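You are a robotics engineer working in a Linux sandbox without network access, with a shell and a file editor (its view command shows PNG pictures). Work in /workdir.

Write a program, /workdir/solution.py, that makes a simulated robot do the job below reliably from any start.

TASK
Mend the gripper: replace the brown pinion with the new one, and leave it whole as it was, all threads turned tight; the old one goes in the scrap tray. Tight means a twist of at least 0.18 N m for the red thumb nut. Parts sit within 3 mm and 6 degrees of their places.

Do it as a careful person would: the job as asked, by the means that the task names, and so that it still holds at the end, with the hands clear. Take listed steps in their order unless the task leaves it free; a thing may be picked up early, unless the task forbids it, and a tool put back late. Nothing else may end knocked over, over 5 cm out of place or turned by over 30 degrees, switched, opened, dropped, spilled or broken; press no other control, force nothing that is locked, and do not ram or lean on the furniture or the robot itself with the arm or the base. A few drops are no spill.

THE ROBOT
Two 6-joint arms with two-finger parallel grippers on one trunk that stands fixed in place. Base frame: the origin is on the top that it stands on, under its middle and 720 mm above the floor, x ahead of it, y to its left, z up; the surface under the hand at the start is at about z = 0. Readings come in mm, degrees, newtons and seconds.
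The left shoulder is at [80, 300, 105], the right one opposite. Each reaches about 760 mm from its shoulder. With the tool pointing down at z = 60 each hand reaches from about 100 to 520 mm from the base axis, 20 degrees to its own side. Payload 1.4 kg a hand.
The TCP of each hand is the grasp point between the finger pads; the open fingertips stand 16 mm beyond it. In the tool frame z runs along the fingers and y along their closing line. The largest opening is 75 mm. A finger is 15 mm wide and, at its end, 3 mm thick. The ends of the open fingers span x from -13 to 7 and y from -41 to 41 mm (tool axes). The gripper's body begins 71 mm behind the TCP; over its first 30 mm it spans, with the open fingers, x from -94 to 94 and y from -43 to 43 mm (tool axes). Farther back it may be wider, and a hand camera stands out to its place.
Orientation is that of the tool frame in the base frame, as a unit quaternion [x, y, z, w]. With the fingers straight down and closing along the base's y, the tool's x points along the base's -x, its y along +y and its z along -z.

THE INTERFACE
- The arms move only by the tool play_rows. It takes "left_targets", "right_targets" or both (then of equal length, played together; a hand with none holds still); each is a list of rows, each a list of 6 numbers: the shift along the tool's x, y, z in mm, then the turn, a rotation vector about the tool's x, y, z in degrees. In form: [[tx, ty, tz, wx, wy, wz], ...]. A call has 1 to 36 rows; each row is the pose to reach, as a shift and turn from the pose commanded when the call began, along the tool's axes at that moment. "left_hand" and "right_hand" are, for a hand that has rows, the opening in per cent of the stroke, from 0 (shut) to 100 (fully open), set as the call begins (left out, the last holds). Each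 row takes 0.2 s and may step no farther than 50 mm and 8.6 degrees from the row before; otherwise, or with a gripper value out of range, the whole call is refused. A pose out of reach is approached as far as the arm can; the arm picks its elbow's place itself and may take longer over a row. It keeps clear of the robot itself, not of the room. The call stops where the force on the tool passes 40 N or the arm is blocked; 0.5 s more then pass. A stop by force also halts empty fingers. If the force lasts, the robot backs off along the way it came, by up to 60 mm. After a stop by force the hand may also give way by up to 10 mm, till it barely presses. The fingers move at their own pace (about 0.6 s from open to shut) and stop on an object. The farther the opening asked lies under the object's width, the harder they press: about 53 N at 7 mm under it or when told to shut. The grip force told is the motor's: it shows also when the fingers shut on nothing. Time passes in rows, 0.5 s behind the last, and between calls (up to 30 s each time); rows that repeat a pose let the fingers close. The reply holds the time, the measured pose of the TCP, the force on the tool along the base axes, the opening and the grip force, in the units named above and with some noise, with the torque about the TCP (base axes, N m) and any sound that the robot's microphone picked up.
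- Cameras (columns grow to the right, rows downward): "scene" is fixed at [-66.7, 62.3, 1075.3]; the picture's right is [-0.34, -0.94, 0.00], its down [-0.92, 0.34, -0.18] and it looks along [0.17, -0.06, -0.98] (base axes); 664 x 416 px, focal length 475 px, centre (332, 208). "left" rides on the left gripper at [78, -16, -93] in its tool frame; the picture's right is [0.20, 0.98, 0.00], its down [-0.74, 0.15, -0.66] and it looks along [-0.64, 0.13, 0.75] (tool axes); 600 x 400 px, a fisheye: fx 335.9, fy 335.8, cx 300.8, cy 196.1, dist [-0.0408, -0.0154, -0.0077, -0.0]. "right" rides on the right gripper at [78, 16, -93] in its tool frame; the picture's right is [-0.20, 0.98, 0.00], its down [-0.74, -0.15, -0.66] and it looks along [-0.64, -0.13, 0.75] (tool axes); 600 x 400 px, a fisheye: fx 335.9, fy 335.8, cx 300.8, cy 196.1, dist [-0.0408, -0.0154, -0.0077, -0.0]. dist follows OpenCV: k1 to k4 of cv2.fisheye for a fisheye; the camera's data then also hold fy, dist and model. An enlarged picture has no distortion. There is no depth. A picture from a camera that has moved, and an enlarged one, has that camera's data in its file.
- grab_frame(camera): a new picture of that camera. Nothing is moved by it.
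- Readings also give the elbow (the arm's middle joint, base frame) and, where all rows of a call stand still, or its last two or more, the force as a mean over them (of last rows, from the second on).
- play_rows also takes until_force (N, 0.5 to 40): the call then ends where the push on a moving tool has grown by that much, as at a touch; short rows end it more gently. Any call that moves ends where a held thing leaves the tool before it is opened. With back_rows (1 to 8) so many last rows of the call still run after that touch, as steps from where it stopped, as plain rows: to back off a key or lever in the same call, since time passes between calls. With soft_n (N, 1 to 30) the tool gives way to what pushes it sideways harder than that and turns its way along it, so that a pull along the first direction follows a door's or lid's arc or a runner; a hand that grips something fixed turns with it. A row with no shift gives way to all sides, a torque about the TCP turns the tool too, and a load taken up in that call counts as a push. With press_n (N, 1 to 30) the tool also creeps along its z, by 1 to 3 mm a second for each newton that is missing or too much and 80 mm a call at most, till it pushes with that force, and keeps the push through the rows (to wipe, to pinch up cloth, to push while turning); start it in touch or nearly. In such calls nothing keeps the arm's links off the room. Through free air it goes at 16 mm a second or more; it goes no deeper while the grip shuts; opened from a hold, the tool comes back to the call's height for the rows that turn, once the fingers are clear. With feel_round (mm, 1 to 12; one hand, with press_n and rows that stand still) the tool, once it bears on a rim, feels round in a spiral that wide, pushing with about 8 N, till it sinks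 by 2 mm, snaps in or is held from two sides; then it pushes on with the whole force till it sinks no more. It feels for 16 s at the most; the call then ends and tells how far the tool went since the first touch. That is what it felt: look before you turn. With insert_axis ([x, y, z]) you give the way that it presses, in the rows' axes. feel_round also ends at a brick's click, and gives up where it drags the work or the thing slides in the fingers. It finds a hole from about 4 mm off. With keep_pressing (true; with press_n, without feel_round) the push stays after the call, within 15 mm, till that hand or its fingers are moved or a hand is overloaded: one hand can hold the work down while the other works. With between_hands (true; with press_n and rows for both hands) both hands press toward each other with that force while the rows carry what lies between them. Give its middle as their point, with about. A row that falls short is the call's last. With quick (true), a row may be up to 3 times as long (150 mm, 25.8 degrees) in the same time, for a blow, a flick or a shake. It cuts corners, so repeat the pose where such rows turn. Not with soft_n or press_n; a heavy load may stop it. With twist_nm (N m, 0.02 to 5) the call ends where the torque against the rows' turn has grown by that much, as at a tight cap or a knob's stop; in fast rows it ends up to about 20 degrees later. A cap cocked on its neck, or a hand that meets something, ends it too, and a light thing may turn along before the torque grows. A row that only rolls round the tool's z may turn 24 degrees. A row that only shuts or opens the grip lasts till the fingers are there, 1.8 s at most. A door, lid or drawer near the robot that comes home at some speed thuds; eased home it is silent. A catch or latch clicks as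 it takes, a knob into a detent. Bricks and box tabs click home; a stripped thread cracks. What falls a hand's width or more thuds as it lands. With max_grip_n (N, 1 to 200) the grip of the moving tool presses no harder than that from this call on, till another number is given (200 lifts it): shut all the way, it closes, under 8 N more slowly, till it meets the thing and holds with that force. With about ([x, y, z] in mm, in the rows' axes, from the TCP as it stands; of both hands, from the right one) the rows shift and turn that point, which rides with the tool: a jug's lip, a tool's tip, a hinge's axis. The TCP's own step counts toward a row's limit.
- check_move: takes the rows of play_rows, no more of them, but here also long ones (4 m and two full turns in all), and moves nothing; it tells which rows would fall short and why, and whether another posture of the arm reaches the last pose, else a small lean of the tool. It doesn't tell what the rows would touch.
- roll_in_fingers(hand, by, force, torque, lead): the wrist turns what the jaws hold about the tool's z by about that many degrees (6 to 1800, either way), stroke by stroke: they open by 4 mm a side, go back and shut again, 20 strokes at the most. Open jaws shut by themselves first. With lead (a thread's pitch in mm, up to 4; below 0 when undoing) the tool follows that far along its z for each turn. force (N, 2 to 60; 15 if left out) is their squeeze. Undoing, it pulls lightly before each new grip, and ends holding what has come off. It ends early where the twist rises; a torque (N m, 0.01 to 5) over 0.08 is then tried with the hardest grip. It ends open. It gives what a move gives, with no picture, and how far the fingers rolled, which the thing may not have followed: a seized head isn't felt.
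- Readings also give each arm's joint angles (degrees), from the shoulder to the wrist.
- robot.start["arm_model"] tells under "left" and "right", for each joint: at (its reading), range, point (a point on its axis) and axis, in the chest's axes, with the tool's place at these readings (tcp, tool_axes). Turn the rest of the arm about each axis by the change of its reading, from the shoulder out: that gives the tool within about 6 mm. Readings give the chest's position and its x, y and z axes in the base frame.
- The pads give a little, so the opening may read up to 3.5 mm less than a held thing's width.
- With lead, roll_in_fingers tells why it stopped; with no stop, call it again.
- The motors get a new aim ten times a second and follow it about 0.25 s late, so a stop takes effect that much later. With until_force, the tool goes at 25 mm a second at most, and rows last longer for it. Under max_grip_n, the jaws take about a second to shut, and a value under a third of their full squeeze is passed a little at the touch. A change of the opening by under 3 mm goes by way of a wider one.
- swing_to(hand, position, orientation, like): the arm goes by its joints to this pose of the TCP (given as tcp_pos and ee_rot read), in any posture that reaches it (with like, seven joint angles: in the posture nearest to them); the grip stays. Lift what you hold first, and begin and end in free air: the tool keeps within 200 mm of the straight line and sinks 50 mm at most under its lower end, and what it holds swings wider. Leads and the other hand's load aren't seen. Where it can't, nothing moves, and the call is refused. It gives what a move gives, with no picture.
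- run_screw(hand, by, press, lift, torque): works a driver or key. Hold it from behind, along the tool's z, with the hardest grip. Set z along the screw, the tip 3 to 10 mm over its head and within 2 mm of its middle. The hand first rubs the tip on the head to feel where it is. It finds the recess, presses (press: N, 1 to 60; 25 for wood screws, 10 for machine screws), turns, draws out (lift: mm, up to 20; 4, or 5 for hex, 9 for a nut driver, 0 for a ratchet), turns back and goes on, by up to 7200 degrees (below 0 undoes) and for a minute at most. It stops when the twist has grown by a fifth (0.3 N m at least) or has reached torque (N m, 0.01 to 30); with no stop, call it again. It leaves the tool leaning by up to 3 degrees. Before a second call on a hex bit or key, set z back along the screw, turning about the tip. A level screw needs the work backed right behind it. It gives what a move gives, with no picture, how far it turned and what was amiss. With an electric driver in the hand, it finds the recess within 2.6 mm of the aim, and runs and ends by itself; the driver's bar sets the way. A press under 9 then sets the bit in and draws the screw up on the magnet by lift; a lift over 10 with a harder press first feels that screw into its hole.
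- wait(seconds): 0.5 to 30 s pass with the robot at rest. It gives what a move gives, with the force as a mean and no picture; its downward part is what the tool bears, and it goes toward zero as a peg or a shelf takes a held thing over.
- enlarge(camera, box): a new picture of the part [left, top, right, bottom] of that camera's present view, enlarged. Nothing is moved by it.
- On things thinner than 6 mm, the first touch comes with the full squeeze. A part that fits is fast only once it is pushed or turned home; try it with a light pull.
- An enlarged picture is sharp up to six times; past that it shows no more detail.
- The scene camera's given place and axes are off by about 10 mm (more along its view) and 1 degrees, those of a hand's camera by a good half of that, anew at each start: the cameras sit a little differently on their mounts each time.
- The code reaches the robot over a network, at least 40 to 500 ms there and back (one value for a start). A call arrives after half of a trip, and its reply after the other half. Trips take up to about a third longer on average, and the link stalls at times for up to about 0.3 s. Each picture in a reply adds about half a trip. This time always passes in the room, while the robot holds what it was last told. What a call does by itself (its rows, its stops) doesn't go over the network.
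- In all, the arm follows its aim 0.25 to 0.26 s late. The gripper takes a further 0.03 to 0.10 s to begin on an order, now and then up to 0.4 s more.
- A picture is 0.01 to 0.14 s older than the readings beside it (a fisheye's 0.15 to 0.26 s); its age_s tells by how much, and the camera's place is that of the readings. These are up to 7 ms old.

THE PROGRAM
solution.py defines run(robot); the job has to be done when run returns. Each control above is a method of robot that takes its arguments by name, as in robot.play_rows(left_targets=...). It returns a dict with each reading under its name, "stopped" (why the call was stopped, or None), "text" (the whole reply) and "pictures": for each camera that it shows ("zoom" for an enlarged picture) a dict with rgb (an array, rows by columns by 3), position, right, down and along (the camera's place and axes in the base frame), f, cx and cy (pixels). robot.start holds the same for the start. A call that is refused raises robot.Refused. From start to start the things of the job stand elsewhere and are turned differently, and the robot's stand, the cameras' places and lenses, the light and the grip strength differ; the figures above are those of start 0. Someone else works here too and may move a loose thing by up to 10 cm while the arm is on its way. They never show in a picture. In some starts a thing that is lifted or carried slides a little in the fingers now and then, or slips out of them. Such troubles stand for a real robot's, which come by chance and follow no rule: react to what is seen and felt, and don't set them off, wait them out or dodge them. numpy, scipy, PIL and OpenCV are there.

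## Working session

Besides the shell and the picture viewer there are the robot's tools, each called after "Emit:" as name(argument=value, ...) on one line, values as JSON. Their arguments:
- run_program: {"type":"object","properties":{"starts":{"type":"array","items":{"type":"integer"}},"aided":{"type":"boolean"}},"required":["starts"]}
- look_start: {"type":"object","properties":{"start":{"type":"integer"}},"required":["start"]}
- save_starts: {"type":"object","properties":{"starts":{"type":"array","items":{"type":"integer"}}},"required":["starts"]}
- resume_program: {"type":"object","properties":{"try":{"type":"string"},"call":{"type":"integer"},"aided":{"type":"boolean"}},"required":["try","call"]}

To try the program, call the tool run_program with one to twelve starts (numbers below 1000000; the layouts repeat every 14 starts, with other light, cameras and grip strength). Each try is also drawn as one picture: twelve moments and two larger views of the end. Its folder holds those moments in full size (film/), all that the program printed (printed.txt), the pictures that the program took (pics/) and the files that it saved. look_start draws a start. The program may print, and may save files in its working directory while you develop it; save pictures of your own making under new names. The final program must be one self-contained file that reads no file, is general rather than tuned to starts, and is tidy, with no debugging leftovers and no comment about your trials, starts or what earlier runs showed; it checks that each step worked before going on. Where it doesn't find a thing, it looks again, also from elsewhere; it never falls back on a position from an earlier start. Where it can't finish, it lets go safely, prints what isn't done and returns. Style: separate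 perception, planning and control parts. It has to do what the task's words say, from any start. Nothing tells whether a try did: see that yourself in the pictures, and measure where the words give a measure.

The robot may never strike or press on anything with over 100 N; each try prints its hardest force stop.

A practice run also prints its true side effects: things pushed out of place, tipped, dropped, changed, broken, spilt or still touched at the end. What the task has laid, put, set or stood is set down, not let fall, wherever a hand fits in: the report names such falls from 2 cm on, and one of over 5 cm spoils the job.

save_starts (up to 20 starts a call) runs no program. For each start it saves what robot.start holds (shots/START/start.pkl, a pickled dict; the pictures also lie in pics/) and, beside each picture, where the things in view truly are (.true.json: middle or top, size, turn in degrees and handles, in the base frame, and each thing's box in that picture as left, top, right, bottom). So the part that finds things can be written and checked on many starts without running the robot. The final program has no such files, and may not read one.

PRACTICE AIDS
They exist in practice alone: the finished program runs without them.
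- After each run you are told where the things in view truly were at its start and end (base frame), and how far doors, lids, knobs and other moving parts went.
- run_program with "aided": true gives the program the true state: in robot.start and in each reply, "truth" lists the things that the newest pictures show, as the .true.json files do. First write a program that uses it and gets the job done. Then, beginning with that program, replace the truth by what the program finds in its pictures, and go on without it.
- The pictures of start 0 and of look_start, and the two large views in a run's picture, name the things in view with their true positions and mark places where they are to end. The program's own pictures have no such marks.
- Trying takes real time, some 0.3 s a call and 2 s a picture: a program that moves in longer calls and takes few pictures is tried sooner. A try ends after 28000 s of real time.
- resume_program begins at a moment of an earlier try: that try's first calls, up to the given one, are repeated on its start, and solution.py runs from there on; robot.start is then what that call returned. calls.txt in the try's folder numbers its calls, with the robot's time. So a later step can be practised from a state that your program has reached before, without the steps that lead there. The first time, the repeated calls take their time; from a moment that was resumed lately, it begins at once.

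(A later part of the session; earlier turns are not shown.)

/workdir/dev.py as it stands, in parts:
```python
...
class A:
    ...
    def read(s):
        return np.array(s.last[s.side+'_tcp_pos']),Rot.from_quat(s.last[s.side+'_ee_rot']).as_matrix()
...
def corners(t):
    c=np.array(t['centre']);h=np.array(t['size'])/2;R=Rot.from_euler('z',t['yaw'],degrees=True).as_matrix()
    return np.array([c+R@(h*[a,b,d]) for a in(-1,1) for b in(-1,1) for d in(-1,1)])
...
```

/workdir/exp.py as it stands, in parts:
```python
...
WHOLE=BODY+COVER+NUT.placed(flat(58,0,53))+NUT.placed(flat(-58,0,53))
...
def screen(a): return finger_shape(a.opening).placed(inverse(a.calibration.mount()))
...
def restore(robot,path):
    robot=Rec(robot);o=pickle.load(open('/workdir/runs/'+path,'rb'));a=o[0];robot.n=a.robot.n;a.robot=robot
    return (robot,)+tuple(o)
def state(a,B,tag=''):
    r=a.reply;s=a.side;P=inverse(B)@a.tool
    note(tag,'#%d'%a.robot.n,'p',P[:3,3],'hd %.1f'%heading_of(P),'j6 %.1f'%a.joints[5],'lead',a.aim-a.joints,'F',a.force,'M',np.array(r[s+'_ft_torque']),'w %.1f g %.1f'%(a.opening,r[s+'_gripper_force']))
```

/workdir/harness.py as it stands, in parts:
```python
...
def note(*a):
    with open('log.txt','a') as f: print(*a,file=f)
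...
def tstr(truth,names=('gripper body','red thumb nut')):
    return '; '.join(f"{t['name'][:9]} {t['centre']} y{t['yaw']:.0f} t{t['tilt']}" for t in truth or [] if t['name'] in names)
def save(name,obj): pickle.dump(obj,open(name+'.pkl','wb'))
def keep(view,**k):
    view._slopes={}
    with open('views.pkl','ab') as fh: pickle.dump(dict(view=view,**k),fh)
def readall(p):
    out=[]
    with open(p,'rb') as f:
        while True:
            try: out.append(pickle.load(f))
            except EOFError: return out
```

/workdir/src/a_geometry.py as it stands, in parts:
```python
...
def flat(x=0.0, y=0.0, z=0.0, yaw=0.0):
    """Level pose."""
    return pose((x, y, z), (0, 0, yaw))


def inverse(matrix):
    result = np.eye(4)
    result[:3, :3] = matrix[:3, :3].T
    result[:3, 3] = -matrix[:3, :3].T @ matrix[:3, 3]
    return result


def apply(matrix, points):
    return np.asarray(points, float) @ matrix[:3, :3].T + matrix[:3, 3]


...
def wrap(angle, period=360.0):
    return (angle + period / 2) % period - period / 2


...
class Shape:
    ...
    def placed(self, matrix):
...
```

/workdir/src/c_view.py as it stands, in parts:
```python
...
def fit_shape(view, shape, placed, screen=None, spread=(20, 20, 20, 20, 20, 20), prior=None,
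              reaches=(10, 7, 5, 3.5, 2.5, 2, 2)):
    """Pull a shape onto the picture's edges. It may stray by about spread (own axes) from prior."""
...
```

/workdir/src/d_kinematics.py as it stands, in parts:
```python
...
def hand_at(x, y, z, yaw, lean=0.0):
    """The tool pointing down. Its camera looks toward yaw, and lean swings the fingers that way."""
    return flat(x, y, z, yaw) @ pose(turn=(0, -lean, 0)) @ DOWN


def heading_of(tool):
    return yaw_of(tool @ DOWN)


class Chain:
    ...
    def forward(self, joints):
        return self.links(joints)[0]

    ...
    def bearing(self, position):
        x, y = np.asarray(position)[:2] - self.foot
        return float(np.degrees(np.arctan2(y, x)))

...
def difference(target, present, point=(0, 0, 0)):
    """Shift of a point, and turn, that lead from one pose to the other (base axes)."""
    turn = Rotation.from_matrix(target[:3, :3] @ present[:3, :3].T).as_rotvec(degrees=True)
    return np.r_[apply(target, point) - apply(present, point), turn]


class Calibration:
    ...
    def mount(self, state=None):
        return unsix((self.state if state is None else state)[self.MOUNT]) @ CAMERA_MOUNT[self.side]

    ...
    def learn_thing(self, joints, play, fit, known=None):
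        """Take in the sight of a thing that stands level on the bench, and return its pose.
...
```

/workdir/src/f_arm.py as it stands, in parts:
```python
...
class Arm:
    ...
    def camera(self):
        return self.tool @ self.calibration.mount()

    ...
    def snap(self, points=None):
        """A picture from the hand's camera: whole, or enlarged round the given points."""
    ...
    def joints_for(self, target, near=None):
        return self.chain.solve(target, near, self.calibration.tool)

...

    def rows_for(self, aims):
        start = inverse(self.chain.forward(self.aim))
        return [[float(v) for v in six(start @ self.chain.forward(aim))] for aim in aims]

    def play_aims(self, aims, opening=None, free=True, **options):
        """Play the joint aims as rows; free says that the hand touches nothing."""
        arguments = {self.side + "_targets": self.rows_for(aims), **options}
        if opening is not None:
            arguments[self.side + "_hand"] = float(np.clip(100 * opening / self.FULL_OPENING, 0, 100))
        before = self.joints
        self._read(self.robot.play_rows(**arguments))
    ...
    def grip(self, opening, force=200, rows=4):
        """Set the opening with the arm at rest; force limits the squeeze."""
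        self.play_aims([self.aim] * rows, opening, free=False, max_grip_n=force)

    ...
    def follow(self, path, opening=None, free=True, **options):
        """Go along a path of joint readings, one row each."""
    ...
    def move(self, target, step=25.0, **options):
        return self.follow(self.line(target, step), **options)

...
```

Emit:
resume_program(try="007_start4", call=30, aided=true)

```text
start 4: the program ran to its end; ended at 102 s after 24 calls; force stops 0; side effects: none; picture: runs/008_start4/film.png
truly, at the start (base frame, mm): gripper body middle [217.0, -350.0, 31.0], turned -118.0 degrees; new pinion middle [235.0, -560.0, 5.0], turned -5.0 degrees; yellow jaw middle [233.0, -345.0, 52.0], turned -118.0 degrees; yellow jaw middle [202.0, -356.0, 52.0], turned 62.0 degrees; slotted cover middle [217.0, -350.0, 53.0], turned -118.0 degrees; red thumb nut middle [245.0, -299.0, 69.0], turned -118.0 degrees; red thumb nut middle [190.0, -401.0, 69.0], turned -118.0 degrees; brown pinion middle [217.0, -350.0, 33.0], turned -118.0 degrees; leaflet middle [451.0, -411.0, 133.0], turned -80.0 degrees; scrap tray middle [115.0, 76.0, 14.0], turned -83.0 degrees
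truly, at the end (base frame, mm): gripper body middle [215.0, -351.0, 31.0], turned -116.0 degrees; new pinion middle [235.0, -560.0, 5.0], turned -5.0 degrees; yellow jaw middle [231.0, -344.0, 52.0], turned -116.0 degrees; yellow jaw middle [200.0, -356.0, 52.0], turned 65.0 degrees; slotted cover middle [215.0, -351.0, 53.0], turned -116.0 degrees; red thumb nut middle [241.0, -299.0, 69.0], turned -116.0 degrees; red thumb nut middle [190.0, -403.0, 70.0], turned -120.0 degrees; brown pinion middle [216.0, -351.0, 33.0], turned -118.0 degrees; grip scrap top [115.0, 76.0, 4.0], turned -83.0 degrees; leaflet middle [451.0, -411.0, 133.0], turned -80.0 degrees; scrap tray middle [115.0, 76.0, 14.0], turned -83.0 degrees
```

```bash
cd /workdir && cat runs/008_start4/log.txt | cut -c1-300
```

```text
axes [[ 0.    0.    1.  ]
 [-0.01  1.    0.  ]
 [-0.01  1.    0.  ]
 [-0.01  1.    0.  ]
 [-1.   -0.01  0.02]
 [-0.02  0.01 -1.  ]] [[-148.  173.]
 [ -88.  118.]
 [   2.  175.]
 [ -88.   88.]
 [   2.  178.]
 [-118.  118.]] az -37.62856581460072 h0 -28.51014328175474 [-35.71 -13.49 124.05  69.74  91.33  -7.92]
path [-36.37 -13.36 124.38  69.35  91.81  -2.76] [-51.22 -21.02 129.49  71.76  91.92  66.39]
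back #31 p [58.44 -1.81 87.69] hd -0.1 j6 66.1 lead [-0.15 -0.4   0.42  0.25  0.19  0.4 ] F [ 2.1 -0.9  0.9] M [ 0.01 -0.01  0.04] w 42.2 g 0.0
settle False 3 [-0.19  0.96  0.07  0.35  0.26  0.48]
settled #34 p [58.76  0.62 88.43] hd -0.6 j6 66.7 lead [ 0.26 -0.    0.    0.43 -0.05  0.08] F [-0.5  0.2  1. ] M [-0.04  0.    0.07] w 42.2 g 0.1
grip #35 p [58.42  0.54 88.21] hd -0.4 j6 66.6 lead [ 0.12 -0.02 -0.03  0.45 -0.08  0.15] F [-1.29  0.13  0.36] M [ 0.01 -0.11  0.02] w 25.2 g 28.7
path [-50.98 -20.62 129.24  71.61  91.92  64.26] [-50.7  -20.18 128.97  71.45  91.92  61.91]
roll #36 p [58.46  0.88 88.26] hd 4.3 j6 62.3 lead [ 0.18  0.35 -0.49 -0.09 -0.13 -0.73] F [-3.2  1.9  0.3] M [-0.04 -0.09 -0.08] w 24.8 g 28.5
path [-50.44 -19.82 128.74  71.31  91.92  59.94] [-50.1  -19.37 128.46  71.15  91.92  57.51]
roll #37 p [58.66  0.9  88.25] hd 9.0 j6 58.2 lead [ 0.23  0.16 -0.38 -0.22  0.06 -0.99] F [-3.9  0.6  1.1] M [-0.01 -0.2  -0.11] w 24.8 g 28.5
path [-49.86 -19.08 128.27  71.05  91.92  55.89] [-48.71 -17.89 127.49  70.65  91.91  48.9 ]
roll #38 p [58.63  0.78 88.33] hd 19.2 j6 49.2 lead [ 0.41  0.15 -0.37 -0.21  0.19 -0.6 ] F [-3.   0.6  1. ] M [-0.01 -0.25 -0.09] w 24.8 g 28.3
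path [-48.38 -17.58 127.29  70.55  91.91  47.03] [-44.39 -15.01 125.53  69.77  91.87  28.22]
roll #39 p [58.43  0.83 88.36] hd 43.9 j6 28.8 lead [ 0.44  0.26 -0.41 -0.18  0.27 -0.9 ] F [-3.1  1.  -0.6] M [ 0.07 -0.16 -0.08] w 24.8 g 28.9
path [-44.02 -14.85 125.41  69.73  91.87  26.69] [-35.1  -13.44 124.45  69.37  91.79  -7.49]
roll #40 p [58.05  0.68 88.73] hd 89.0 j6 -7.0 lead [ 0.36 -0.49  0.42 -0.21  0.13 -0.81] F [ 1.6 -0.9  1.1] M [-0.07  0.02 -0.04] w 24.8 g 28.5
path [-34.67 -13.48 124.48  69.38  91.79  -9.12] [-26.34 -16.71 126.84  70.31  91.71 -43.73]
roll #41 p [57.88  0.52 88.8 ] hd 134.0 j6 -43.2 lead [ 0.33 -0.61  0.71  0.24  0.13 -0.85] F [ 2.1 -0.8  2.4] M [-0.05 -0.13 -0.11] w 24.8 g 28.8
path [-26.   -16.96 127.02  70.39  91.7  -45.44] [-21.4  -23.94 131.38  73.04  91.65 -83.79]
roll #42 p [58.13  0.12 88.9 ] hd 179.4 j6 -83.6 lead [ 0.33 -0.33  0.56  0.27  0.22 -0.52] F [ 2.8 -1.1  3.3] M [ 0.13  0.22 -0.08] w 24.8 g 28.9
open #43 p [58.09  0.13 88.8 ] hd 179.5 j6 -83.8 lead [ 0.34 -0.34  0.55  0.25  0.24 -0.32] F [ 0.88 -0.81  1.56] M [ 0.01 -0.02 -0.02] w 41.8 g 0.0
look #44 body 0.70 [ 1.45 -0.43 -0.23 -0.17 -0.27  0.25]
gripper b [217.0, -350.0, 31.0] y-118 t0; red thumb [244.0, -299.0, 69.0] y-118 t0; red thumb [190.0, -402.0, 69.0] y61 t0
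path [-22.   -22.77 130.73  72.53  91.75 -77.99] [-51.45 -20.97 129.45  71.72  92.07  66.18]
back #46 p [57.89 -1.44 87.79] hd 0.1 j6 65.5 lead [-0.11 -0.17  0.28  0.35 -0.09  0.53] F [ 2.8 -1.4  2.3] M [-0.01 -0.01  0.07] w 41.8 g 0.1
settle True 3 [0.48 0.03 0.58 0.21 0.25 0.27]
settled #49 p [58.25 -0.41 87.92] hd -0.7 j6 66.2 lead [ 0.58  0.46 -0.69 -0.01 -0.01 -0.02] F [-1.7  1.2 -2.1] M [-0.04 -0.06  0.  ] w 41.8 g 0.0
grip #50 p [58.64  0.49 88.22] hd -0.7 j6 66.2 lead [ 0.54  0.21 -0.47  0.   -0.    0.  ] F [-1.81  1.47 -0.66] M [0.13 0.05 0.03] w 24.8 g 28.5
path [-50.86 -20.04 128.87  71.37  92.06  61.2 ] [-21.71 -23.96 131.42  73.04  91.75 -84.1 ]
roll #52 p [56.65  0.6  88.64] hd 178.9 j6 -83.6 lead [ 0.18 -0.59  0.73  0.3   0.46 -0.83] F [ 2.2 -3.   2.4] M [ 0.14 -0.14 -0.05] w 24.8 g 28.3
open #53 p [57.11 -0.02 88.49] hd 179.4 j6 -84.1 lead [ 0.21 -0.25  0.48  0.3   0.34 -0.35] F [ 2.72 -1.2   1.5 ] M [ 0.01 -0.04 -0.05] w 41.8 g 0.1
look #54 body 0.61 [ 0.8  -1.57 -0.18 -0.12  0.1   1.8 ]
gripper b [215.0, -351.0, 31.0] y-116 t0; red thumb [241.0, -299.0, 69.0] y-116 t0; red thumb [190.0, -403.0, 70.0] y-120 t0
```

```bash
cd /workdir && cat >> exp.py <<'E'
def arc(a,N,h1,z0,z1,step=6.0,**k):
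    az=a.chain.bearing(N[:3,3]);ha=az+wrap(heading_of(a.tool)-az);n=int(np.ceil(abs(h1-ha)/step));path=[];j=a.joints
    for i in range(1,n+1):
        j=a.joints_for(hand_at(N[0,3],N[1,3],z0+(z1-z0)*i/n,ha+(h1-ha)*i/n),j);path.append(j)
    return a.follow(path,**k)
E
cat > solution.py <<'E'
import sys; sys.path.insert(0,'/workdir')
from exp import *
REST=BODY+COVER+NUT.placed(flat(-58,0,53))
def run(robot):
    robot,a,B=restore(robot,'008_start4/st54.pkl')
    N=B@flat(58,0,0);az=a.chain.bearing(N[:3,3]);h0=az;z=89.
    lo=h0-90;hi=h0+90;zn=54.
    for s in range(12):
        arc(a,N,lo,z,z);state(a,B,'back')
        v=a.snap(apply(B,WHOLE.corners[WHOLE.corners[:,2]>20]))
        f=fit_shape(v,REST,inverse(a.camera)@B,screen(a)+NUT.placed(inverse(a.camera)@B@flat(58,0,zn)))
        g=max((fit_shape(v,NUT,f.placed@flat(58,0,zn,y),screen(a),spread=(1,1,3,2,2,20),reaches=(7,5,3,2,2)) for y in(-15,0,15)),key=lambda f:f.score)
        keep(v,T=f.placed,Tn=g.placed,kind='nut',w=a.opening,mount=a.calibration.mount(),camera=a.camera,truth=robot.truth)
        rel=inverse(f.placed)@g.placed;note('NUT',s,'%.2f %.2f'%(f.score,g.score),six(rel),tstr(robot.truth));zn=rel[2,3]
        if g.score<.4: break
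        B=a.calibration.learn_thing(a.joints,a.play,f);N=B@flat(58,0,0);z=zn+35
        save('st%d'%robot.n,(a,B))
        a.grip(0,force=30,rows=6);state(a,B,'grip')
        arc(a,N,hi,z,z+.5,free=False);state(a,B,'roll');z+=.5
        a.grip(42,force=30)
E
```

```text
(no output)
```

Emit:
resume_program(try="008_start4", call=54, aided=true)

```text
start 4: the program crashed; ended at 130 s after 9 calls; force stops 0; side effects: grip jaw b is still touched; picture: runs/009_start4/film.png
truly, at the start (base frame, mm): gripper body middle [217.0, -350.0, 31.0], turned -118.0 degrees; new pinion middle [235.0, -560.0, 5.0], turned -5.0 degrees; yellow jaw middle [233.0, -345.0, 52.0], turned -118.0 degrees; yellow jaw middle [202.0, -356.0, 52.0], turned 62.0 degrees; slotted cover middle [217.0, -350.0, 53.0], turned -118.0 degrees; red thumb nut middle [245.0, -299.0, 69.0], turned -118.0 degrees; red thumb nut middle [190.0, -401.0, 69.0], turned -118.0 degrees; brown pinion middle [217.0, -350.0, 33.0], turned -118.0 degrees; leaflet middle [451.0, -411.0, 133.0], turned -80.0 degrees; scrap tray middle [115.0, 76.0, 14.0], turned -83.0 degrees
truly, at the end (base frame, mm): gripper body middle [216.0, -351.0, 31.0], turned -116.0 degrees; new pinion middle [235.0, -560.0, 5.0], turned -5.0 degrees; yellow jaw middle [232.0, -345.0, 52.0], turned -115.0 degrees; yellow jaw middle [203.0, -357.0, 53.0], turned 65.0 degrees; slotted cover middle [217.0, -352.0, 54.0], turned -116.0 degrees; red thumb nut middle [242.0, -299.0, 70.0], turned -116.0 degrees; red thumb nut middle [192.0, -404.0, 71.0], turned 63.0 degrees; brown pinion middle [216.0, -351.0, 34.0], turned -119.0 degrees; leaflet middle [451.0, -411.0, 133.0], turned -80.0 degrees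; scrap tray middle [115.0, 76.0, 14.0], turned -83.0 degrees
Traceback (most recent call last):
  File "solution.py", line 9, in run
    arc(a,N,lo,z,z);state(a,B,'back')
    ~~~^^^^^^^^^^^^
  File "/workdir/exp.py", line 44, in arc
    return a.follow(path,**k)
           ~~~~~~~~^^^^^^^^^^
  File "/workdir/src/f_arm.py", line 137, in follow
    self.play_aims(aims + aims[-1:], opening, free, **options)
    ~~~~~~~~~~~~~~^^^^^^^^^^^^^^^^^^^^^^^^^^^^^^^^^^^^^^^^^^^^
  File "/workdir/src/f_arm.py", line 97, in play_aims
    self._read(self.robot.play_rows(**arguments))
               ~~~~~~~~~~~~~~~~~~~~^^^^^^^^^^^^^
  File "/workdir/harness.py", line 15, in g
    r=f(**a);s.last=r
Refused: row 1 steps farther than a row can; nothing moved
```

```bash
cd /workdir && cat runs/009_start4/log.txt | cut -c1-300
```

```text
back #56 p [57.24 -1.54 89.01] hd -11.9 j6 74.9 lead [-0.15 -0.15  0.34  0.27  0.08  0.32] F [ 2.7 -1.1  0.4] M [-0.02 -0.05  0.07] w 41.8 g 0.2
NUT 0 0.73 0.83 [58.14 -0.15 53.75 -0.1  -0.29 -3.35] gripper b [215.0, -351.0, 31.0] y-116 t0; red thumb [241.0, -299.0, 69.0] y-116 t0; red thumb [190.0, -403.0, 70.0] y-120 t0
grip #58 p [58.79 -0.93 88.87] hd -12.2 j6 75.1 lead [-0.18 -0.02  0.26  0.77  0.19  0.14] F [ 2.13 -1.66  1.16] M [0.06 0.15 0.09] w 24.8 g 28.2
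roll #60 p [57.36  0.07 89.29] hd 167.5 j6 -74.4 lead [-0.03 -0.19  0.41  0.41  0.05 -0.83] F [ 3.3 -2.   2.8] M [ 0.12  0.02 -0.1 ] w 24.4 g 26.9
```

```bash
cd /workdir && python3 -c "
from harness import *
L=readall('runs/009_start4/calls.pkl')
for n,k,a,r in L:
    print(n,k,r.get('stopped'),r.get('right_joint angles'),r.get('right_force'),r.get('right_gripper_width'),r.get('time'),np.array(a.get('right_targets',[0])[0]),np.array(a.get('right_targets',[0])[-1]))
"; ls runs/009_start4/film runs/009_start4/pics
```

```text
55 play_rows None [-39.3, -13.4, 0.0, 124.2, 70.0, 92.2, 5.3] [1.8, -0.4, 0.0] 41.8 107.0 [ 2.53 -5.84 -2.8   0.72  0.2   7.25] [  3.44  -1.38  -0.88   0.6   -0.02 107.92]
56 play_rows None [-52.6, -23.2, 0.0, 130.7, 72.4, 92.1, 74.9] [2.7, -1.1, 0.4] 41.8 110.9 [ 2.43  2.1   2.19 -0.61 -0.04  5.84] [ 6.14  1.92  3.17  0.35  0.88 82.8 ]
57 enlarge None None None None None 0 0
58 play_rows None [-52.6, -23.3, 0.0, 130.8, 71.9, 92.0, 75.1] [2.4, -1.4, 1.9] 24.8 114.3 [0. 0. 0. 0. 0. 0.] [0. 0. 0. 0. 0. 0.]
59 play_rows None [-34.2, -13.3, 0.0, 124.2, 69.3, 91.7, -11.0] [0.8, -2.3, 2.2] 24.4 119.0 [ 1.56  5.29 -2.23 -0.01  0.22 -6.78] [   1.43    5.29   -1.76   -0.61   -0.25 -105.59]
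60 play_rows None [-22.0, -21.9, 0.0, 130.0, 72.2, 91.6, -74.4] [3.3, -2.0, 2.8] 24.4 122.7 [ 0.84 -0.87 -0.3   0.3   0.25 -5.82] [ -0.63   0.3   -0.67   0.08   0.08 -75.57]
61 play_rows None [-22.1, -22.0, 0.0, 130.1, 72.2, 91.5, -75.0] [2.7, -0.9, 2.0] 42.5 124.5 [0. 0. 0. 0. 0. 0.] [0. 0. 0. 0. 0. 0.]
62 play_rows None [-40.0, -13.2, 0.0, 125.0, 73.6, 92.2, 11.1] [0.1, 2.0, 0.4] 42.5 129.2 [ 0.53 -5.59 -2.13  0.8   0.04  6.69] [  1.98   1.49   0.88   0.07   0.34 105.47]
runs/009_start4/film:
00_42s.png
01_48s.png
02_54s.png
03_70s.png
04_76s.png
05_82s.png
06_88s.png
07_96s.png
08_102s.png
09_119s.png
10_129s.png
11_130s.png

runs/009_start4/pics:
073_zoom.json
073_zoom.png
077_zoom.json
077_zoom.png
```

View /workdir/runs/009_start4/film.png

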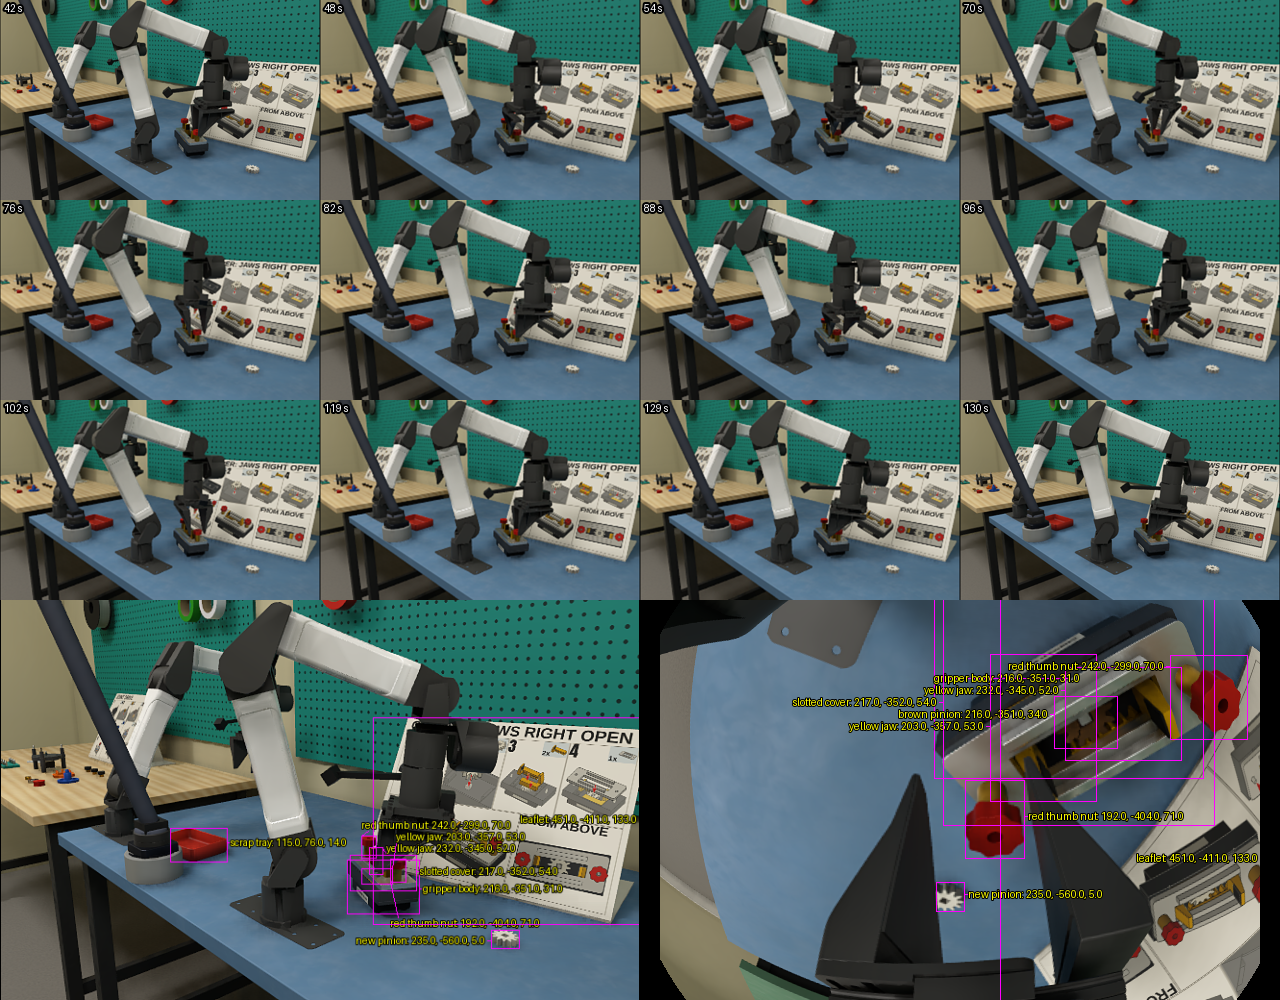

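```bash
cd /workdir && python3 - <<'E'
s=open('src/f_arm.py').read()
s=s.replace('''    def rows_for(self, aims):
        start = inverse(self.chain.forward(self.aim))
        return [[float(v) for v in six(start @ self.chain.forward(aim))] for aim in aims]
''','''    def rows_for(self, aims):
        """Rows that lead through the aims, with more put in where a step would be too long."""
        start, rows, last = inverse(self.chain.forward(self.aim)), [], self.aim
        for aim in aims:
            step = difference(self.chain.forward(aim), self.chain.forward(last))
            count = int(max(np.linalg.norm(step[:3]) / 45, np.linalg.norm(step[3:]) / 8)) + 1
            rows += [six(start @ self.chain.forward(last + (aim - last) * (i + 1) / count)) for i in range(count)]
            last = aim
        return np.array(rows).tolist()
''')
open('src/f_arm.py','w').write(s)
s=open('solution.py').read()
s=s.replace("z=89.","z=93.").replace("z=zn+35","z=zn+39.4").replace("a.grip(42","a.grip(36").replace("    for s in range(12)","    a.move(hand_at(N[0,3],N[1,3],z,heading_of(a.tool)),opening=36)\n    for s in range(18)")
open('solution.py','w').write(s)
E
```

```text
(no output)
```

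Emit:
resume_program(try="008_start4", call=54, aided=true)

```text
start 4: the program ran to its end; ended at 498 s after 127 calls; force stops 0; side effects: none; picture: runs/010_start4/film.png
truly, at the start (base frame, mm): gripper body middle [217.0, -350.0, 31.0], turned -118.0 degrees; new pinion middle [235.0, -560.0, 5.0], turned -5.0 degrees; yellow jaw middle [233.0, -345.0, 52.0], turned -118.0 degrees; yellow jaw middle [202.0, -356.0, 52.0], turned 62.0 degrees; slotted cover middle [217.0, -350.0, 53.0], turned -118.0 degrees; red thumb nut middle [245.0, -299.0, 69.0], turned -118.0 degrees; red thumb nut middle [190.0, -401.0, 69.0], turned -118.0 degrees; brown pinion middle [217.0, -350.0, 33.0], turned -118.0 degrees; leaflet middle [451.0, -411.0, 133.0], turned -80.0 degrees; scrap tray middle [115.0, 76.0, 14.0], turned -83.0 degrees
truly, at the end (base frame, mm): gripper body middle [216.0, -352.0, 31.0], turned -114.0 degrees; new pinion middle [235.0, -560.0, 5.0], turned -5.0 degrees; yellow jaw middle [231.0, -345.0, 52.0], turned -115.0 degrees; yellow jaw middle [201.0, -358.0, 52.0], turned 66.0 degrees; slotted cover middle [216.0, -352.0, 53.0], turned -114.0 degrees; red thumb nut middle [240.0, -299.0, 69.0], turned -114.0 degrees; red thumb nut middle [192.0, -405.0, 75.0], turned -107.0 degrees; brown pinion middle [216.0, -352.0, 33.0], turned -116.0 degrees; grip scrap top [115.0, 76.0, 4.0], turned -83.0 degrees; leaflet middle [451.0, -411.0, 133.0], turned -80.0 degrees; scrap tray middle [115.0, 76.0, 14.0], turned -83.0 degrees
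```

```bash
cd /workdir && cat runs/010_start4/log.txt | cut -c1-260
```

```text
back #57 p [57.22 -0.46 93.15] hd -11.8 j6 74.9 lead [-0.17 -0.15  0.35  0.33  0.21  0.35] F [ 1.8 -1.7  0.6] M [-0.03 -0.02  0.09] w 35.9 g 0.0
NUT 0 0.73 0.82 [58.11 -0.09 53.72  0.04 -0.16 -3.27] gripper b [215.0, -351.0, 31.0] y-116 t0; red thumb [241.0, -299.0, 69.0] y-116 t0; red thumb [190.0, -403.0, 70.0] y-120 t0
grip #59 p [58.67 -0.64 92.96] hd -12.6 j6 75.5 lead [-0.27 -0.19  0.4   0.43  0.24 -0.29] F [ 0.69 -0.67  0.22] M [0.1  0.11 0.06] w 24.4 g 27.3
roll #61 p [57.53 -0.36 93.82] hd 167.1 j6 -74.0 lead [ 0.13 -0.27  0.5   0.31  0.14 -1.23] F [ 0.4 -1.6  0.8] M [-0.06 -0.06 -0.05] w 24.4 g 27.9
back #64 p [56.46 -4.43 92.98] hd -12.0 j6 75.1 lead [-0.09 -0.03  0.22  0.13  0.03  0.35] F [ 1.9 -1.6  0.8] M [ 0.   -0.06  0.07] w 35.5 g 0.0
NUT 1 0.73 0.83 [58.17 -0.07 54.13  0.07 -0.14 -2.5 ] gripper b [216.0, -351.0, 31.0] y-116 t0; red thumb [241.0, -299.0, 69.0] y-116 t0; red thumb [190.0, -403.0, 70.0] y61 t0
grip #66 p [57.99 -1.07 93.1 ] hd -12.8 j6 75.6 lead [-0.2   0.04  0.21  0.96  0.15 -0.14] F [ 0.94 -1.19  0.64] M [ 0.01 -0.03  0.02] w 24.4 g 28.2
roll #68 p [58.49 -1.03 93.7 ] hd 167.4 j6 -74.8 lead [ 0.35 -0.19  0.3   0.18  0.09 -0.39] F [ 1.1 -0.9  0.7] M [ 0.01  0.16 -0.06] w 24.4 g 26.9
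back #71 p [56.9  -2.7  93.33] hd -11.9 j6 74.9 lead [-0.13 -0.08  0.24  0.22  0.01  0.44] F [ 1.9 -1.3  0.9] M [-0.06 -0.03  0.06] w 36.3 g 0.1
NUT 2 0.73 0.81 [58.14 -0.2  54.69 -0.2  -0.15 -0.15] gripper b [215.0, -351.0, 31.0] y-116 t0; red thumb [241.0, -299.0, 69.0] y-116 t0; red thumb [190.0, -403.0, 71.0] y-116 t0
grip #73 p [57.24 -0.43 93.37] hd -12.2 j6 75.3 lead [-0.22 -0.01  0.21  0.67  0.13  0.  ] F [ 1.86 -2.04  0.87] M [0.06 0.1  0.06] w 24.4 g 28.8
roll #75 p [58.99 -0.99 94.26] hd 167.2 j6 -74.5 lead [ 0.35 -0.31  0.33  0.19 -0.07 -0.72] F [ 1.5 -1.5  0.5] M [-0.11  0.04 -0.07] w 24.1 g 27.9
back #78 p [56.99 -3.33 93.14] hd -12.0 j6 75.0 lead [-0.11 -0.06  0.17  0.21  0.19  0.38] F [ 2.5 -1.6  1.4] M [-0.01 -0.03  0.04] w 36.3 g 0.0
NUT 3 0.73 0.81 [58.16 -0.18 55.21 -0.18 -0.24 -1.31] gripper b [215.0, -351.0, 31.0] y-116 t0; red thumb [241.0, -299.0, 69.0] y-116 t0; red thumb [190.0, -403.0, 71.0] y63 t0
grip #80 p [57.6  -0.61 93.11] hd -12.8 j6 75.7 lead [-0.2  -0.06  0.15  0.71  0.31 -0.33] F [ 1.25 -1.    0.58] M [0.06 0.1  0.03] w 24.4 g 28.5
roll #82 p [58.35 -0.78 93.78] hd 167.4 j6 -74.5 lead [ 0.06 -0.48  0.17  0.35 -0.13 -0.75] F [ 3.3 -2.3  0.7] M [-0.09  0.04 -0.09] w 24.4 g 27.8
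back #85 p [58.22 -2.52 94.24] hd -11.8 j6 74.6 lead [-0.09 -0.14  0.25  0.21  0.11  0.47] F [ 2.3 -1.8  1.5] M [-0.02 -0.02  0.05] w 36.3 g 0.1
NUT 4 0.73 0.84 [58.18 -0.11 55.7   0.03 -0.31  0.11] gripper b [215.0, -351.0, 31.0] y-116 t0; red thumb [241.0, -299.0, 69.0] y-116 t0; red thumb [190.0, -403.0, 72.0] y-116 t0
grip #87 p [58.99 -0.77 94.42] hd -12.4 j6 74.9 lead [-0.05  0.02  0.21  0.77  0.19  0.17] F [ 2.75 -2.02  1.42] M [0.02 0.15 0.02] w 24.4 g 28.3
roll #89 p [57.28 -0.24 95.17] hd 167.1 j6 -74.0 lead [-0.39 -0.03  0.11  0.53 -0.38 -1.28] F [ 2.1 -2.5  0.5] M [ 0.14  0.07 -0.07] w 24.1 g 27.7
back #92 p [57.6  -2.5  94.92] hd -12.4 j6 75.0 lead [-0.1  -0.06  0.21  0.2  -0.21  0.36] F [ 1.2 -0.3  1.2] M [-0.05 -0.03  0.06] w 36.3 g 0.1
NUT 5 0.73 0.83 [58.21 -0.19 56.15 -0.13 -0.29  1.54] gripper b [215.0, -351.0, 31.0] y-115 t0; red thumb [240.0, -299.0, 69.0] y-115 t0; red thumb [190.0, -404.0, 72.0] y66 t0
grip #94 p [58.29 -0.5  95.13] hd -13.0 j6 75.3 lead [-0.09  0.15  0.14  0.73 -0.14  0.08] F [ 2.42 -1.69  1.24] M [0.02 0.12 0.  ] w 24.1 g 28.5
roll #96 p [58.31 -0.19 95.67] hd 167.0 j6 -74.7 lead [ 0.07 -0.08  0.16  0.42 -0.1  -0.66] F [ 1.2 -1.4  1.1] M [-0.03  0.01 -0.09] w 23.7 g 27.3
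back #99 p [56.97 -1.3  95.86] hd -12.8 j6 75.3 lead [-0.17 -0.05  0.22  0.22 -0.14  0.27] F [ 2.9 -0.5  0.7] M [-0.1  -0.03  0.04] w 35.9 g 0.0
NUT 6 0.74 0.80 [58.28 -0.2  56.54 -0.01 -0.14  3.69] gripper b [216.0, -351.0, 31.0] y-115 t0; red thumb [240.0, -299.0, 69.0] y-115 t0; red thumb [191.0, -404.0, 73.0] y-112 t0
grip #101 p [57.33 -0.27 96.08] hd -13.8 j6 76.1 lead [-0.27  0.05  0.21  0.51 -0.03 -0.52] F [ 1.33 -1.18  0.66] M [-0.03  0.02  0.02] w 23.7 g 28.2
roll #103 p [58.87 -0.46 96.72] hd 166.6 j6 -74.6 lead [ 0.13 -0.08  0.29  0.24 -0.24 -0.77] F [ 3.7 -1.3  3.6] M [ 0.04  0.15 -0.11] w 23.7 g 27.0
back #106 p [57.86 -2.28 95.71] hd -12.8 j6 74.9 lead [-0.08 -0.12  0.23  0.18  0.16  0.41] F [ 3.  -1.2  1.3] M [-0.03 -0.02  0.04] w 36.6 g 0.1
NUT 7 0.74 0.80 [58.22 -0.17 57.16 -0.07 -0.19  7.37] gripper b [216.0, -352.0, 31.0] y-115 t0; red thumb [240.0, -299.0, 69.0] y-115 t0; red thumb [191.0, -404.0, 74.0] y72 t0
grip #108 p [58.06 -0.54 95.85] hd -13.2 j6 75.1 lead [-0.12  0.    0.17  0.64  0.33  0.18] F [ 2.27 -2.1   1.51] M [0.1  0.18 0.08] w 23.3 g 28.2
roll #110 p [58.02 -0.33 96.29] hd 166.4 j6 -74.4 lead [-0.1  -0.12  0.07  0.5  -0.24 -1.04] F [ 2.3 -1.8  0.7] M [-0.09  0.17 -0.05] w 23.3 g 27.9
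back #113 p [57.6  -1.57 96.94] hd -12.8 j6 75.0 lead [-0.16 -0.08  0.25  0.18  0.11  0.37] F [ 2.7 -1.1  2.3] M [-0.01 -0.04  0.06] w 36.3 g 0.0
NUT 8 0.73 0.80 [58.27 -0.15 57.64 -0.02 -0.31  7.89] gripper b [216.0, -352.0, 31.0] y-115 t0; red thumb [240.0, -299.0, 69.0] y-115 t0; red thumb [192.0, -405.0, 74.0] y-107 t0
grip #115 p [58.43 -0.75 97.07] hd -13.7 j6 75.2 lead [0.06 0.06 0.19 0.63 0.25 0.18] F [ 1.85 -1.23  0.86] M [-0.02  0.16  0.05] w 23.3 g 27.2
roll #117 p [57.54 -0.41 97.7 ] hd 166.1 j6 -74.8 lead [ 0.03  0.07  0.23  0.28  0.06 -0.74] F [ 3.4 -2.8  2.8] M [ 0.26  0.1  -0.06] w 23.3 g 27.1
back #120 p [57.42 -1.22 97.07] hd -13.3 j6 75.0 lead [-0.13 -0.11  0.23  0.21 -0.12  0.4 ] F [ 1.5 -1.7  1.6] M [-0.05 -0.04  0.01] w 36.3 g 0.0
NUT 9 0.76 0.80 [58.14 -0.29 58.35  0.28 -0.31  8.08] gripper b [216.0, -352.0, 31.0] y-115 t0; red thumb [240.0, -299.0, 69.0] y-114 t0; red thumb [192.0, -405.0, 75.0] y74 t0
grip #122 p [58.04 -0.2  97.46] hd -14.1 j6 75.7 lead [-0.33  0.16  0.17  0.37 -0.16 -0.31] F [ 1.67 -2.34  1.84] M [0.12 0.17 0.07] w 23.3 g 28.9
roll #124 p [58.11 -0.47 98.33] hd 166.1 j6 -74.7 lead [-0.06  0.15  0.11  0.36 -0.17 -0.76] F [ 0.7 -1.5  2.2] M [-0.06 -0.04 -0.07] w 23.3 g 28.9
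back #127 p [57.3  -2.56 97.81] hd -13.4 j6 75.0 lead [-0.1   0.    0.17  0.17 -0.08  0.42] F [ 2.3 -1.5  0.9] M [-0.07 -0.03  0.04] w 36.3 g 0.2
NUT 10 0.73 0.79 [58.   -0.49 58.66 -0.18 -0.41  6.34] gripper b [216.0, -352.0, 31.0] y-114 t0; red thumb [240.0, -299.0, 69.0] y-114 t0; red thumb [192.0, -404.0, 75.0] y-108 t0
grip #129 p [57.54 -1.75 98.03] hd -14.3 j6 75.7 lead [-0.19  0.12  0.14  0.37  0.02 -0.28] F [ 0.74 -0.59  0.49] M [ 0.02  0.02 -0.01] w 23.7 g 27.2
roll #131 p [57.79  0.44 98.23] hd 166.2 j6 -74.8 lead [-0.32 -0.13  0.15  0.47 -0.44 -0.68] F [-1.  -2.1 -1.2] M [ 0.   -0.06  0.  ] w 23.7 g 27.3
back #134 p [57.42 -0.68 97.99] hd -13.5 j6 75.2 lead [-0.17 -0.12  0.22  0.23 -0.07  0.37] F [ 2.3 -1.6  0.8] M [-0.05  0.    0.05] w 35.5 g 0.0
NUT 11 0.76 0.80 [57.88 -0.24 59.01  0.6  -0.11  7.6 ] gripper b [216.0, -352.0, 31.0] y-114 t0; red thumb [240.0, -299.0, 69.0] y-114 t0; red thumb [192.0, -405.0, 75.0] y74 t0
grip #136 p [57.02 -0.53 97.98] hd -13.8 j6 75.3 lead [-0.09  0.02  0.12  0.3   0.03  0.3 ] F [ 1.99 -1.38  1.37] M [-0.04  0.06  0.05] w 23.7 g 28.5
roll #138 p [58.27 -0.3  98.56] hd 165.6 j6 -74.6 lead [-0.11  0.05  0.04  0.48 -0.42 -0.96] F [-1.6 -1.7 -0.8] M [ 0.   -0.11 -0.04] w 23.7 g 28.8
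back #141 p [57.72 -0.76 98.41] hd -14.0 j6 75.4 lead [-0.14 -0.07  0.2   0.24  0.15  0.3 ] F [ 2.3 -1.5  0.5] M [-0.08 -0.05  0.02] w 36.6 g 0.1
NUT 12 0.75 0.81 [57.85 -0.19 58.96  0.82 -0.01  8.2 ] gripper b [216.0, -352.0, 31.0] y-114 t0; red thumb [240.0, -299.0, 69.0] y-114 t0; red thumb [192.0, -405.0, 75.0] y-106 t0
grip #143 p [57.53 -1.14 98.6 ] hd -14.7 j6 76.0 lead [-0.23  0.11  0.14  0.15  0.11 -0.31] F [ 1.77 -1.64  1.34] M [0.03 0.03 0.05] w 23.3 g 27.0
roll #145 p [57.41 -0.39 99.27] hd 165.7 j6 -74.7 lead [-0.17  0.14  0.21  0.26 -0.16 -0.86] F [ 1.8 -0.8  1. ] M [-0.08 -0.02 -0.03] w 23.3 g 27.6
back #148 p [56.62 -1.43 99.01] hd -13.5 j6 75.1 lead [-0.22 -0.1   0.26  0.12  0.15  0.39] F [ 1.9 -0.8  1.4] M [-0.07 -0.02  0.07] w 36.3 g 0.2
NUT 13 0.76 0.80 [57.94 -0.39 58.81  0.38 -0.26  7.46] gripper b [216.0, -352.0, 31.0] y-114 t0; red thumb [240.0, -299.0, 69.0] y-114 t0; red thumb [192.0, -405.0, 75.0] y73 t0
grip #150 p [56.91 -0.99 99.02] hd -13.7 j6 75.2 lead [-0.19  0.11  0.12  0.29  0.26  0.29] F [ 1.43 -1.22  1.  ] M [0.01 0.04 0.04] w 23.3 g 28.5
roll #152 p [58.15  0.06 99.25] hd 165.6 j6 -74.5 lead [-0.27  0.02  0.24  0.33 -0.54 -1.07] F [ 1.5 -2.3  2. ] M [ 0.07  0.03 -0.04] w 23.3 g 28.2
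back #155 p [58.35 -1.   97.86] hd -13.7 j6 74.8 lead [-0.05 -0.13  0.2   0.25  0.21  0.48] F [ 3.3 -1.6  1.4] M [-0.02  0.01  0.03] w 36.3 g 0.1
NUT 14 0.75 0.80 [57.84 -0.25 58.92  0.51 -0.13  6.32] gripper b [216.0, -352.0, 31.0] y-114 t0; red thumb [240.0, -299.0, 69.0] y-114 t0; red thumb [192.0, -405.0, 75.0] y-108 t0
grip #157 p [58.28 -1.59 98.02] hd -14.5 j6 75.5 lead [-0.25  0.08  0.1   0.07  0.23 -0.25] F [ 1.31 -2.2   1.47] M [0.   0.   0.05] w 23.3 g 28.0
roll #159 p [57.85  0.08 99.15] hd 165.4 j6 -74.5 lead [ 0.02 -0.12  0.34  0.27 -0.14 -0.92] F [ 4.2 -0.7  0.9] M [-0.05 -0.05 -0.09] w 23.3 g 28.5
back #162 p [56.95 -1.44 98.24] hd -13.8 j6 75.4 lead [-0.19 -0.09  0.2   0.17  0.15  0.34] F [ 2.4 -1.6  0.3] M [-0.05  0.02  0.04] w 36.3 g 0.1
NUT 15 0.76 0.81 [57.88 -0.57 58.99  0.69 -0.1   8.1 ] gripper b [216.0, -352.0, 31.0] y-114 t0; red thumb [240.0, -299.0, 69.0] y-114 t0; red thumb [192.0, -405.0, 75.0] y74 t0
grip #164 p [56.69 -1.15 98.37] hd -13.8 j6 75.5 lead [-0.2   0.11  0.11  0.28  0.15  0.27] F [ 2.18 -1.61  1.34] M [0.05 0.05 0.05] w 23.7 g 27.6
roll #166 p [58.41  0.15 99.05] hd 165.8 j6 -74.9 lead [-0.03 -0.07  0.23  0.33 -0.36 -0.62] F [-0.6 -0.3 -1.3] M [-0.07 -0.04 -0.07] w 23.7 g 27.4
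back #169 p [58.4  -1.46 99.01] hd -13.9 j6 75.2 lead [-0.13 -0.07  0.24  0.16  0.05  0.37] F [ 0.4 -1.4  1.3] M [-0.01 -0.03  0.08] w 36.6 g 0.1
NUT 16 0.75 0.80 [57.95 -0.39 59.03  0.61 -0.08  5.31] gripper b [216.0, -352.0, 31.0] y-114 t0; red thumb [240.0, -299.0, 69.0] y-114 t0; red thumb [192.0, -405.0, 75.0] y-109 t0
grip #171 p [58.52 -1.68 99.  ] hd -14.1 j6 75.2 lead [-0.05  0.05  0.16  0.25  0.1   0.36] F [ 2.09 -1.38  1.29] M [0.08 0.01 0.04] w 23.3 g 27.1
roll #173 p [56.67  0.27 99.16] hd 165.8 j6 -74.7 lead [-0.29  0.16  0.17  0.4  -0.02 -0.78] F [ 1.2 -2.4  1. ] M [ 0.04 -0.09 -0.02] w 23.3 g 27.3
back #176 p [58.42 -0.08 99.1 ] hd -13.5 j6 74.8 lead [-0.13 -0.12  0.27  0.24  0.09  0.51] F [ 1.2 -1.8  1.8] M [-0.01 -0.02  0.07] w 36.3 g 0.0
NUT 17 0.74 0.80 [57.75 -0.61 58.98  0.82  0.    7.75] gripper b [216.0, -352.0, 31.0] y-114 t0; red thumb [240.0, -299.0, 69.0] y-114 t0; red thumb [192.0, -404.0, 75.0] y74 t0
grip #178 p [58.38 -0.49 99.04] hd -14.2 j6 75.5 lead [-0.27  0.07  0.15  0.14  0.03 -0.21] F [ 0.9  -1.33  0.89] M [ 0.07 -0.01  0.04] w 23.3 g 27.6
roll #180 p [56.97  0.02 99.08] hd 165.3 j6 -74.4 lead [-0.03 -0.29  0.44  0.15  0.19 -1.01] F [ 1.9 -2.6  1.8] M [ 0.02 -0.06 -0.05] w 23.3 g 27.5
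```

```bash
cd /workdir && cat > solution.py <<'E'
import sys; sys.path.insert(0,'/workdir')
from exp import *
REST=BODY+COVER+NUT.placed(flat(-58,0,53))
def nutlook(a,B,zn,yaw=0):
        v=a.snap(apply(B,WHOLE.corners[WHOLE.corners[:,2]>20]))
        f=fit_shape(v,REST,inverse(a.camera)@B,screen(a)+NUT.placed(inverse(a.camera)@B@flat(58,0,zn)))
        g=max((fit_shape(v,NUT,f.placed@flat(58,0,zn,y),screen(a),spread=(1,1,3,2,2,20),reaches=(7,5,3,2,2)) for y in(-15,0,15)),key=lambda f:f.score)
        rel=inverse(f.placed)@g.placed;note('NUT %.2f %.2f'%(f.score,g.score),six(rel),'body',six(inverse(B)@a.camera@f.placed),tstr(a.robot.truth))
def run(robot):
    robot,a,B=restore(robot,'008_start4/st54.pkl')
    N=B@flat(58,0,0);az=a.chain.bearing(N[:3,3]);h0=az;z=93.
    a.move(hand_at(N[0,3],N[1,3],z,heading_of(a.tool)),opening=36)
    h=heading_of(a.tool)
    a.grip(0,force=50,rows=6);arc(a,N,h-180,z,z-.5,free=False);a.grip(36);arc(a,N,h,z,z)
    a.grip(0,force=50,rows=6);arc(a,N,h-110,z,z-.5,free=False);a.grip(36);arc(a,N,h,z,z);save('st%d'%robot.n,(a,B))
    a.grip(0,force=50,rows=6);arc(a,N,h-30,z-.5,z-.5,free=False);state(a,B)
    nutlook(a,B,53)
    for k in range(16):
        j=a.joints_for(hand_at(N[0,3],N[1,3],z-.5,h-30-4*(k+1)),a.joints)
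        if k==0: lead=a.aim-a.joints_for(hand_at(N[0,3],N[1,3],z-.5,h-30),a.joints)
        a.play_aims([j+lead]*3,free=False);state(a,B,'t%d'%k)
        if k%2: nutlook(a,B,53)
E
```

```text
(no output)
```

Emit:
resume_program(try="008_start4", call=54, aided=true)

```text
start 4: the program ran to its end; ended at 176 s after 40 calls; force stops 0; side effects: grip nut is still touched; picture: runs/011_start4/film.png
truly, at the start (base frame, mm): gripper body middle [217.0, -350.0, 31.0], turned -118.0 degrees; new pinion middle [235.0, -560.0, 5.0], turned -5.0 degrees; yellow jaw middle [233.0, -345.0, 52.0], turned -118.0 degrees; yellow jaw middle [202.0, -356.0, 52.0], turned 62.0 degrees; slotted cover middle [217.0, -350.0, 53.0], turned -118.0 degrees; red thumb nut middle [245.0, -299.0, 69.0], turned -118.0 degrees; red thumb nut middle [190.0, -401.0, 69.0], turned -118.0 degrees; brown pinion middle [217.0, -350.0, 33.0], turned -118.0 degrees; leaflet middle [451.0, -411.0, 133.0], turned -80.0 degrees; scrap tray middle [115.0, 76.0, 14.0], turned -83.0 degrees
truly, at the end (base frame, mm): gripper body middle [220.0, -353.0, 31.0], turned -125.0 degrees; new pinion middle [235.0, -560.0, 5.0], turned -5.0 degrees; yellow jaw middle [236.0, -349.0, 52.0], turned -126.0 degrees; yellow jaw middle [204.0, -356.0, 52.0], turned 55.0 degrees; slotted cover middle [220.0, -353.0, 53.0], turned -125.0 degrees; red thumb nut middle [253.0, -306.0, 69.0], turned -125.0 degrees; red thumb nut middle [186.0, -400.0, 69.0], turned -143.0 degrees; brown pinion middle [220.0, -353.0, 33.0], turned -127.0 degrees; leaflet middle [451.0, -411.0, 133.0], turned -80.0 degrees; scrap tray middle [115.0, 76.0, 14.0], turned -83.0 degrees
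```

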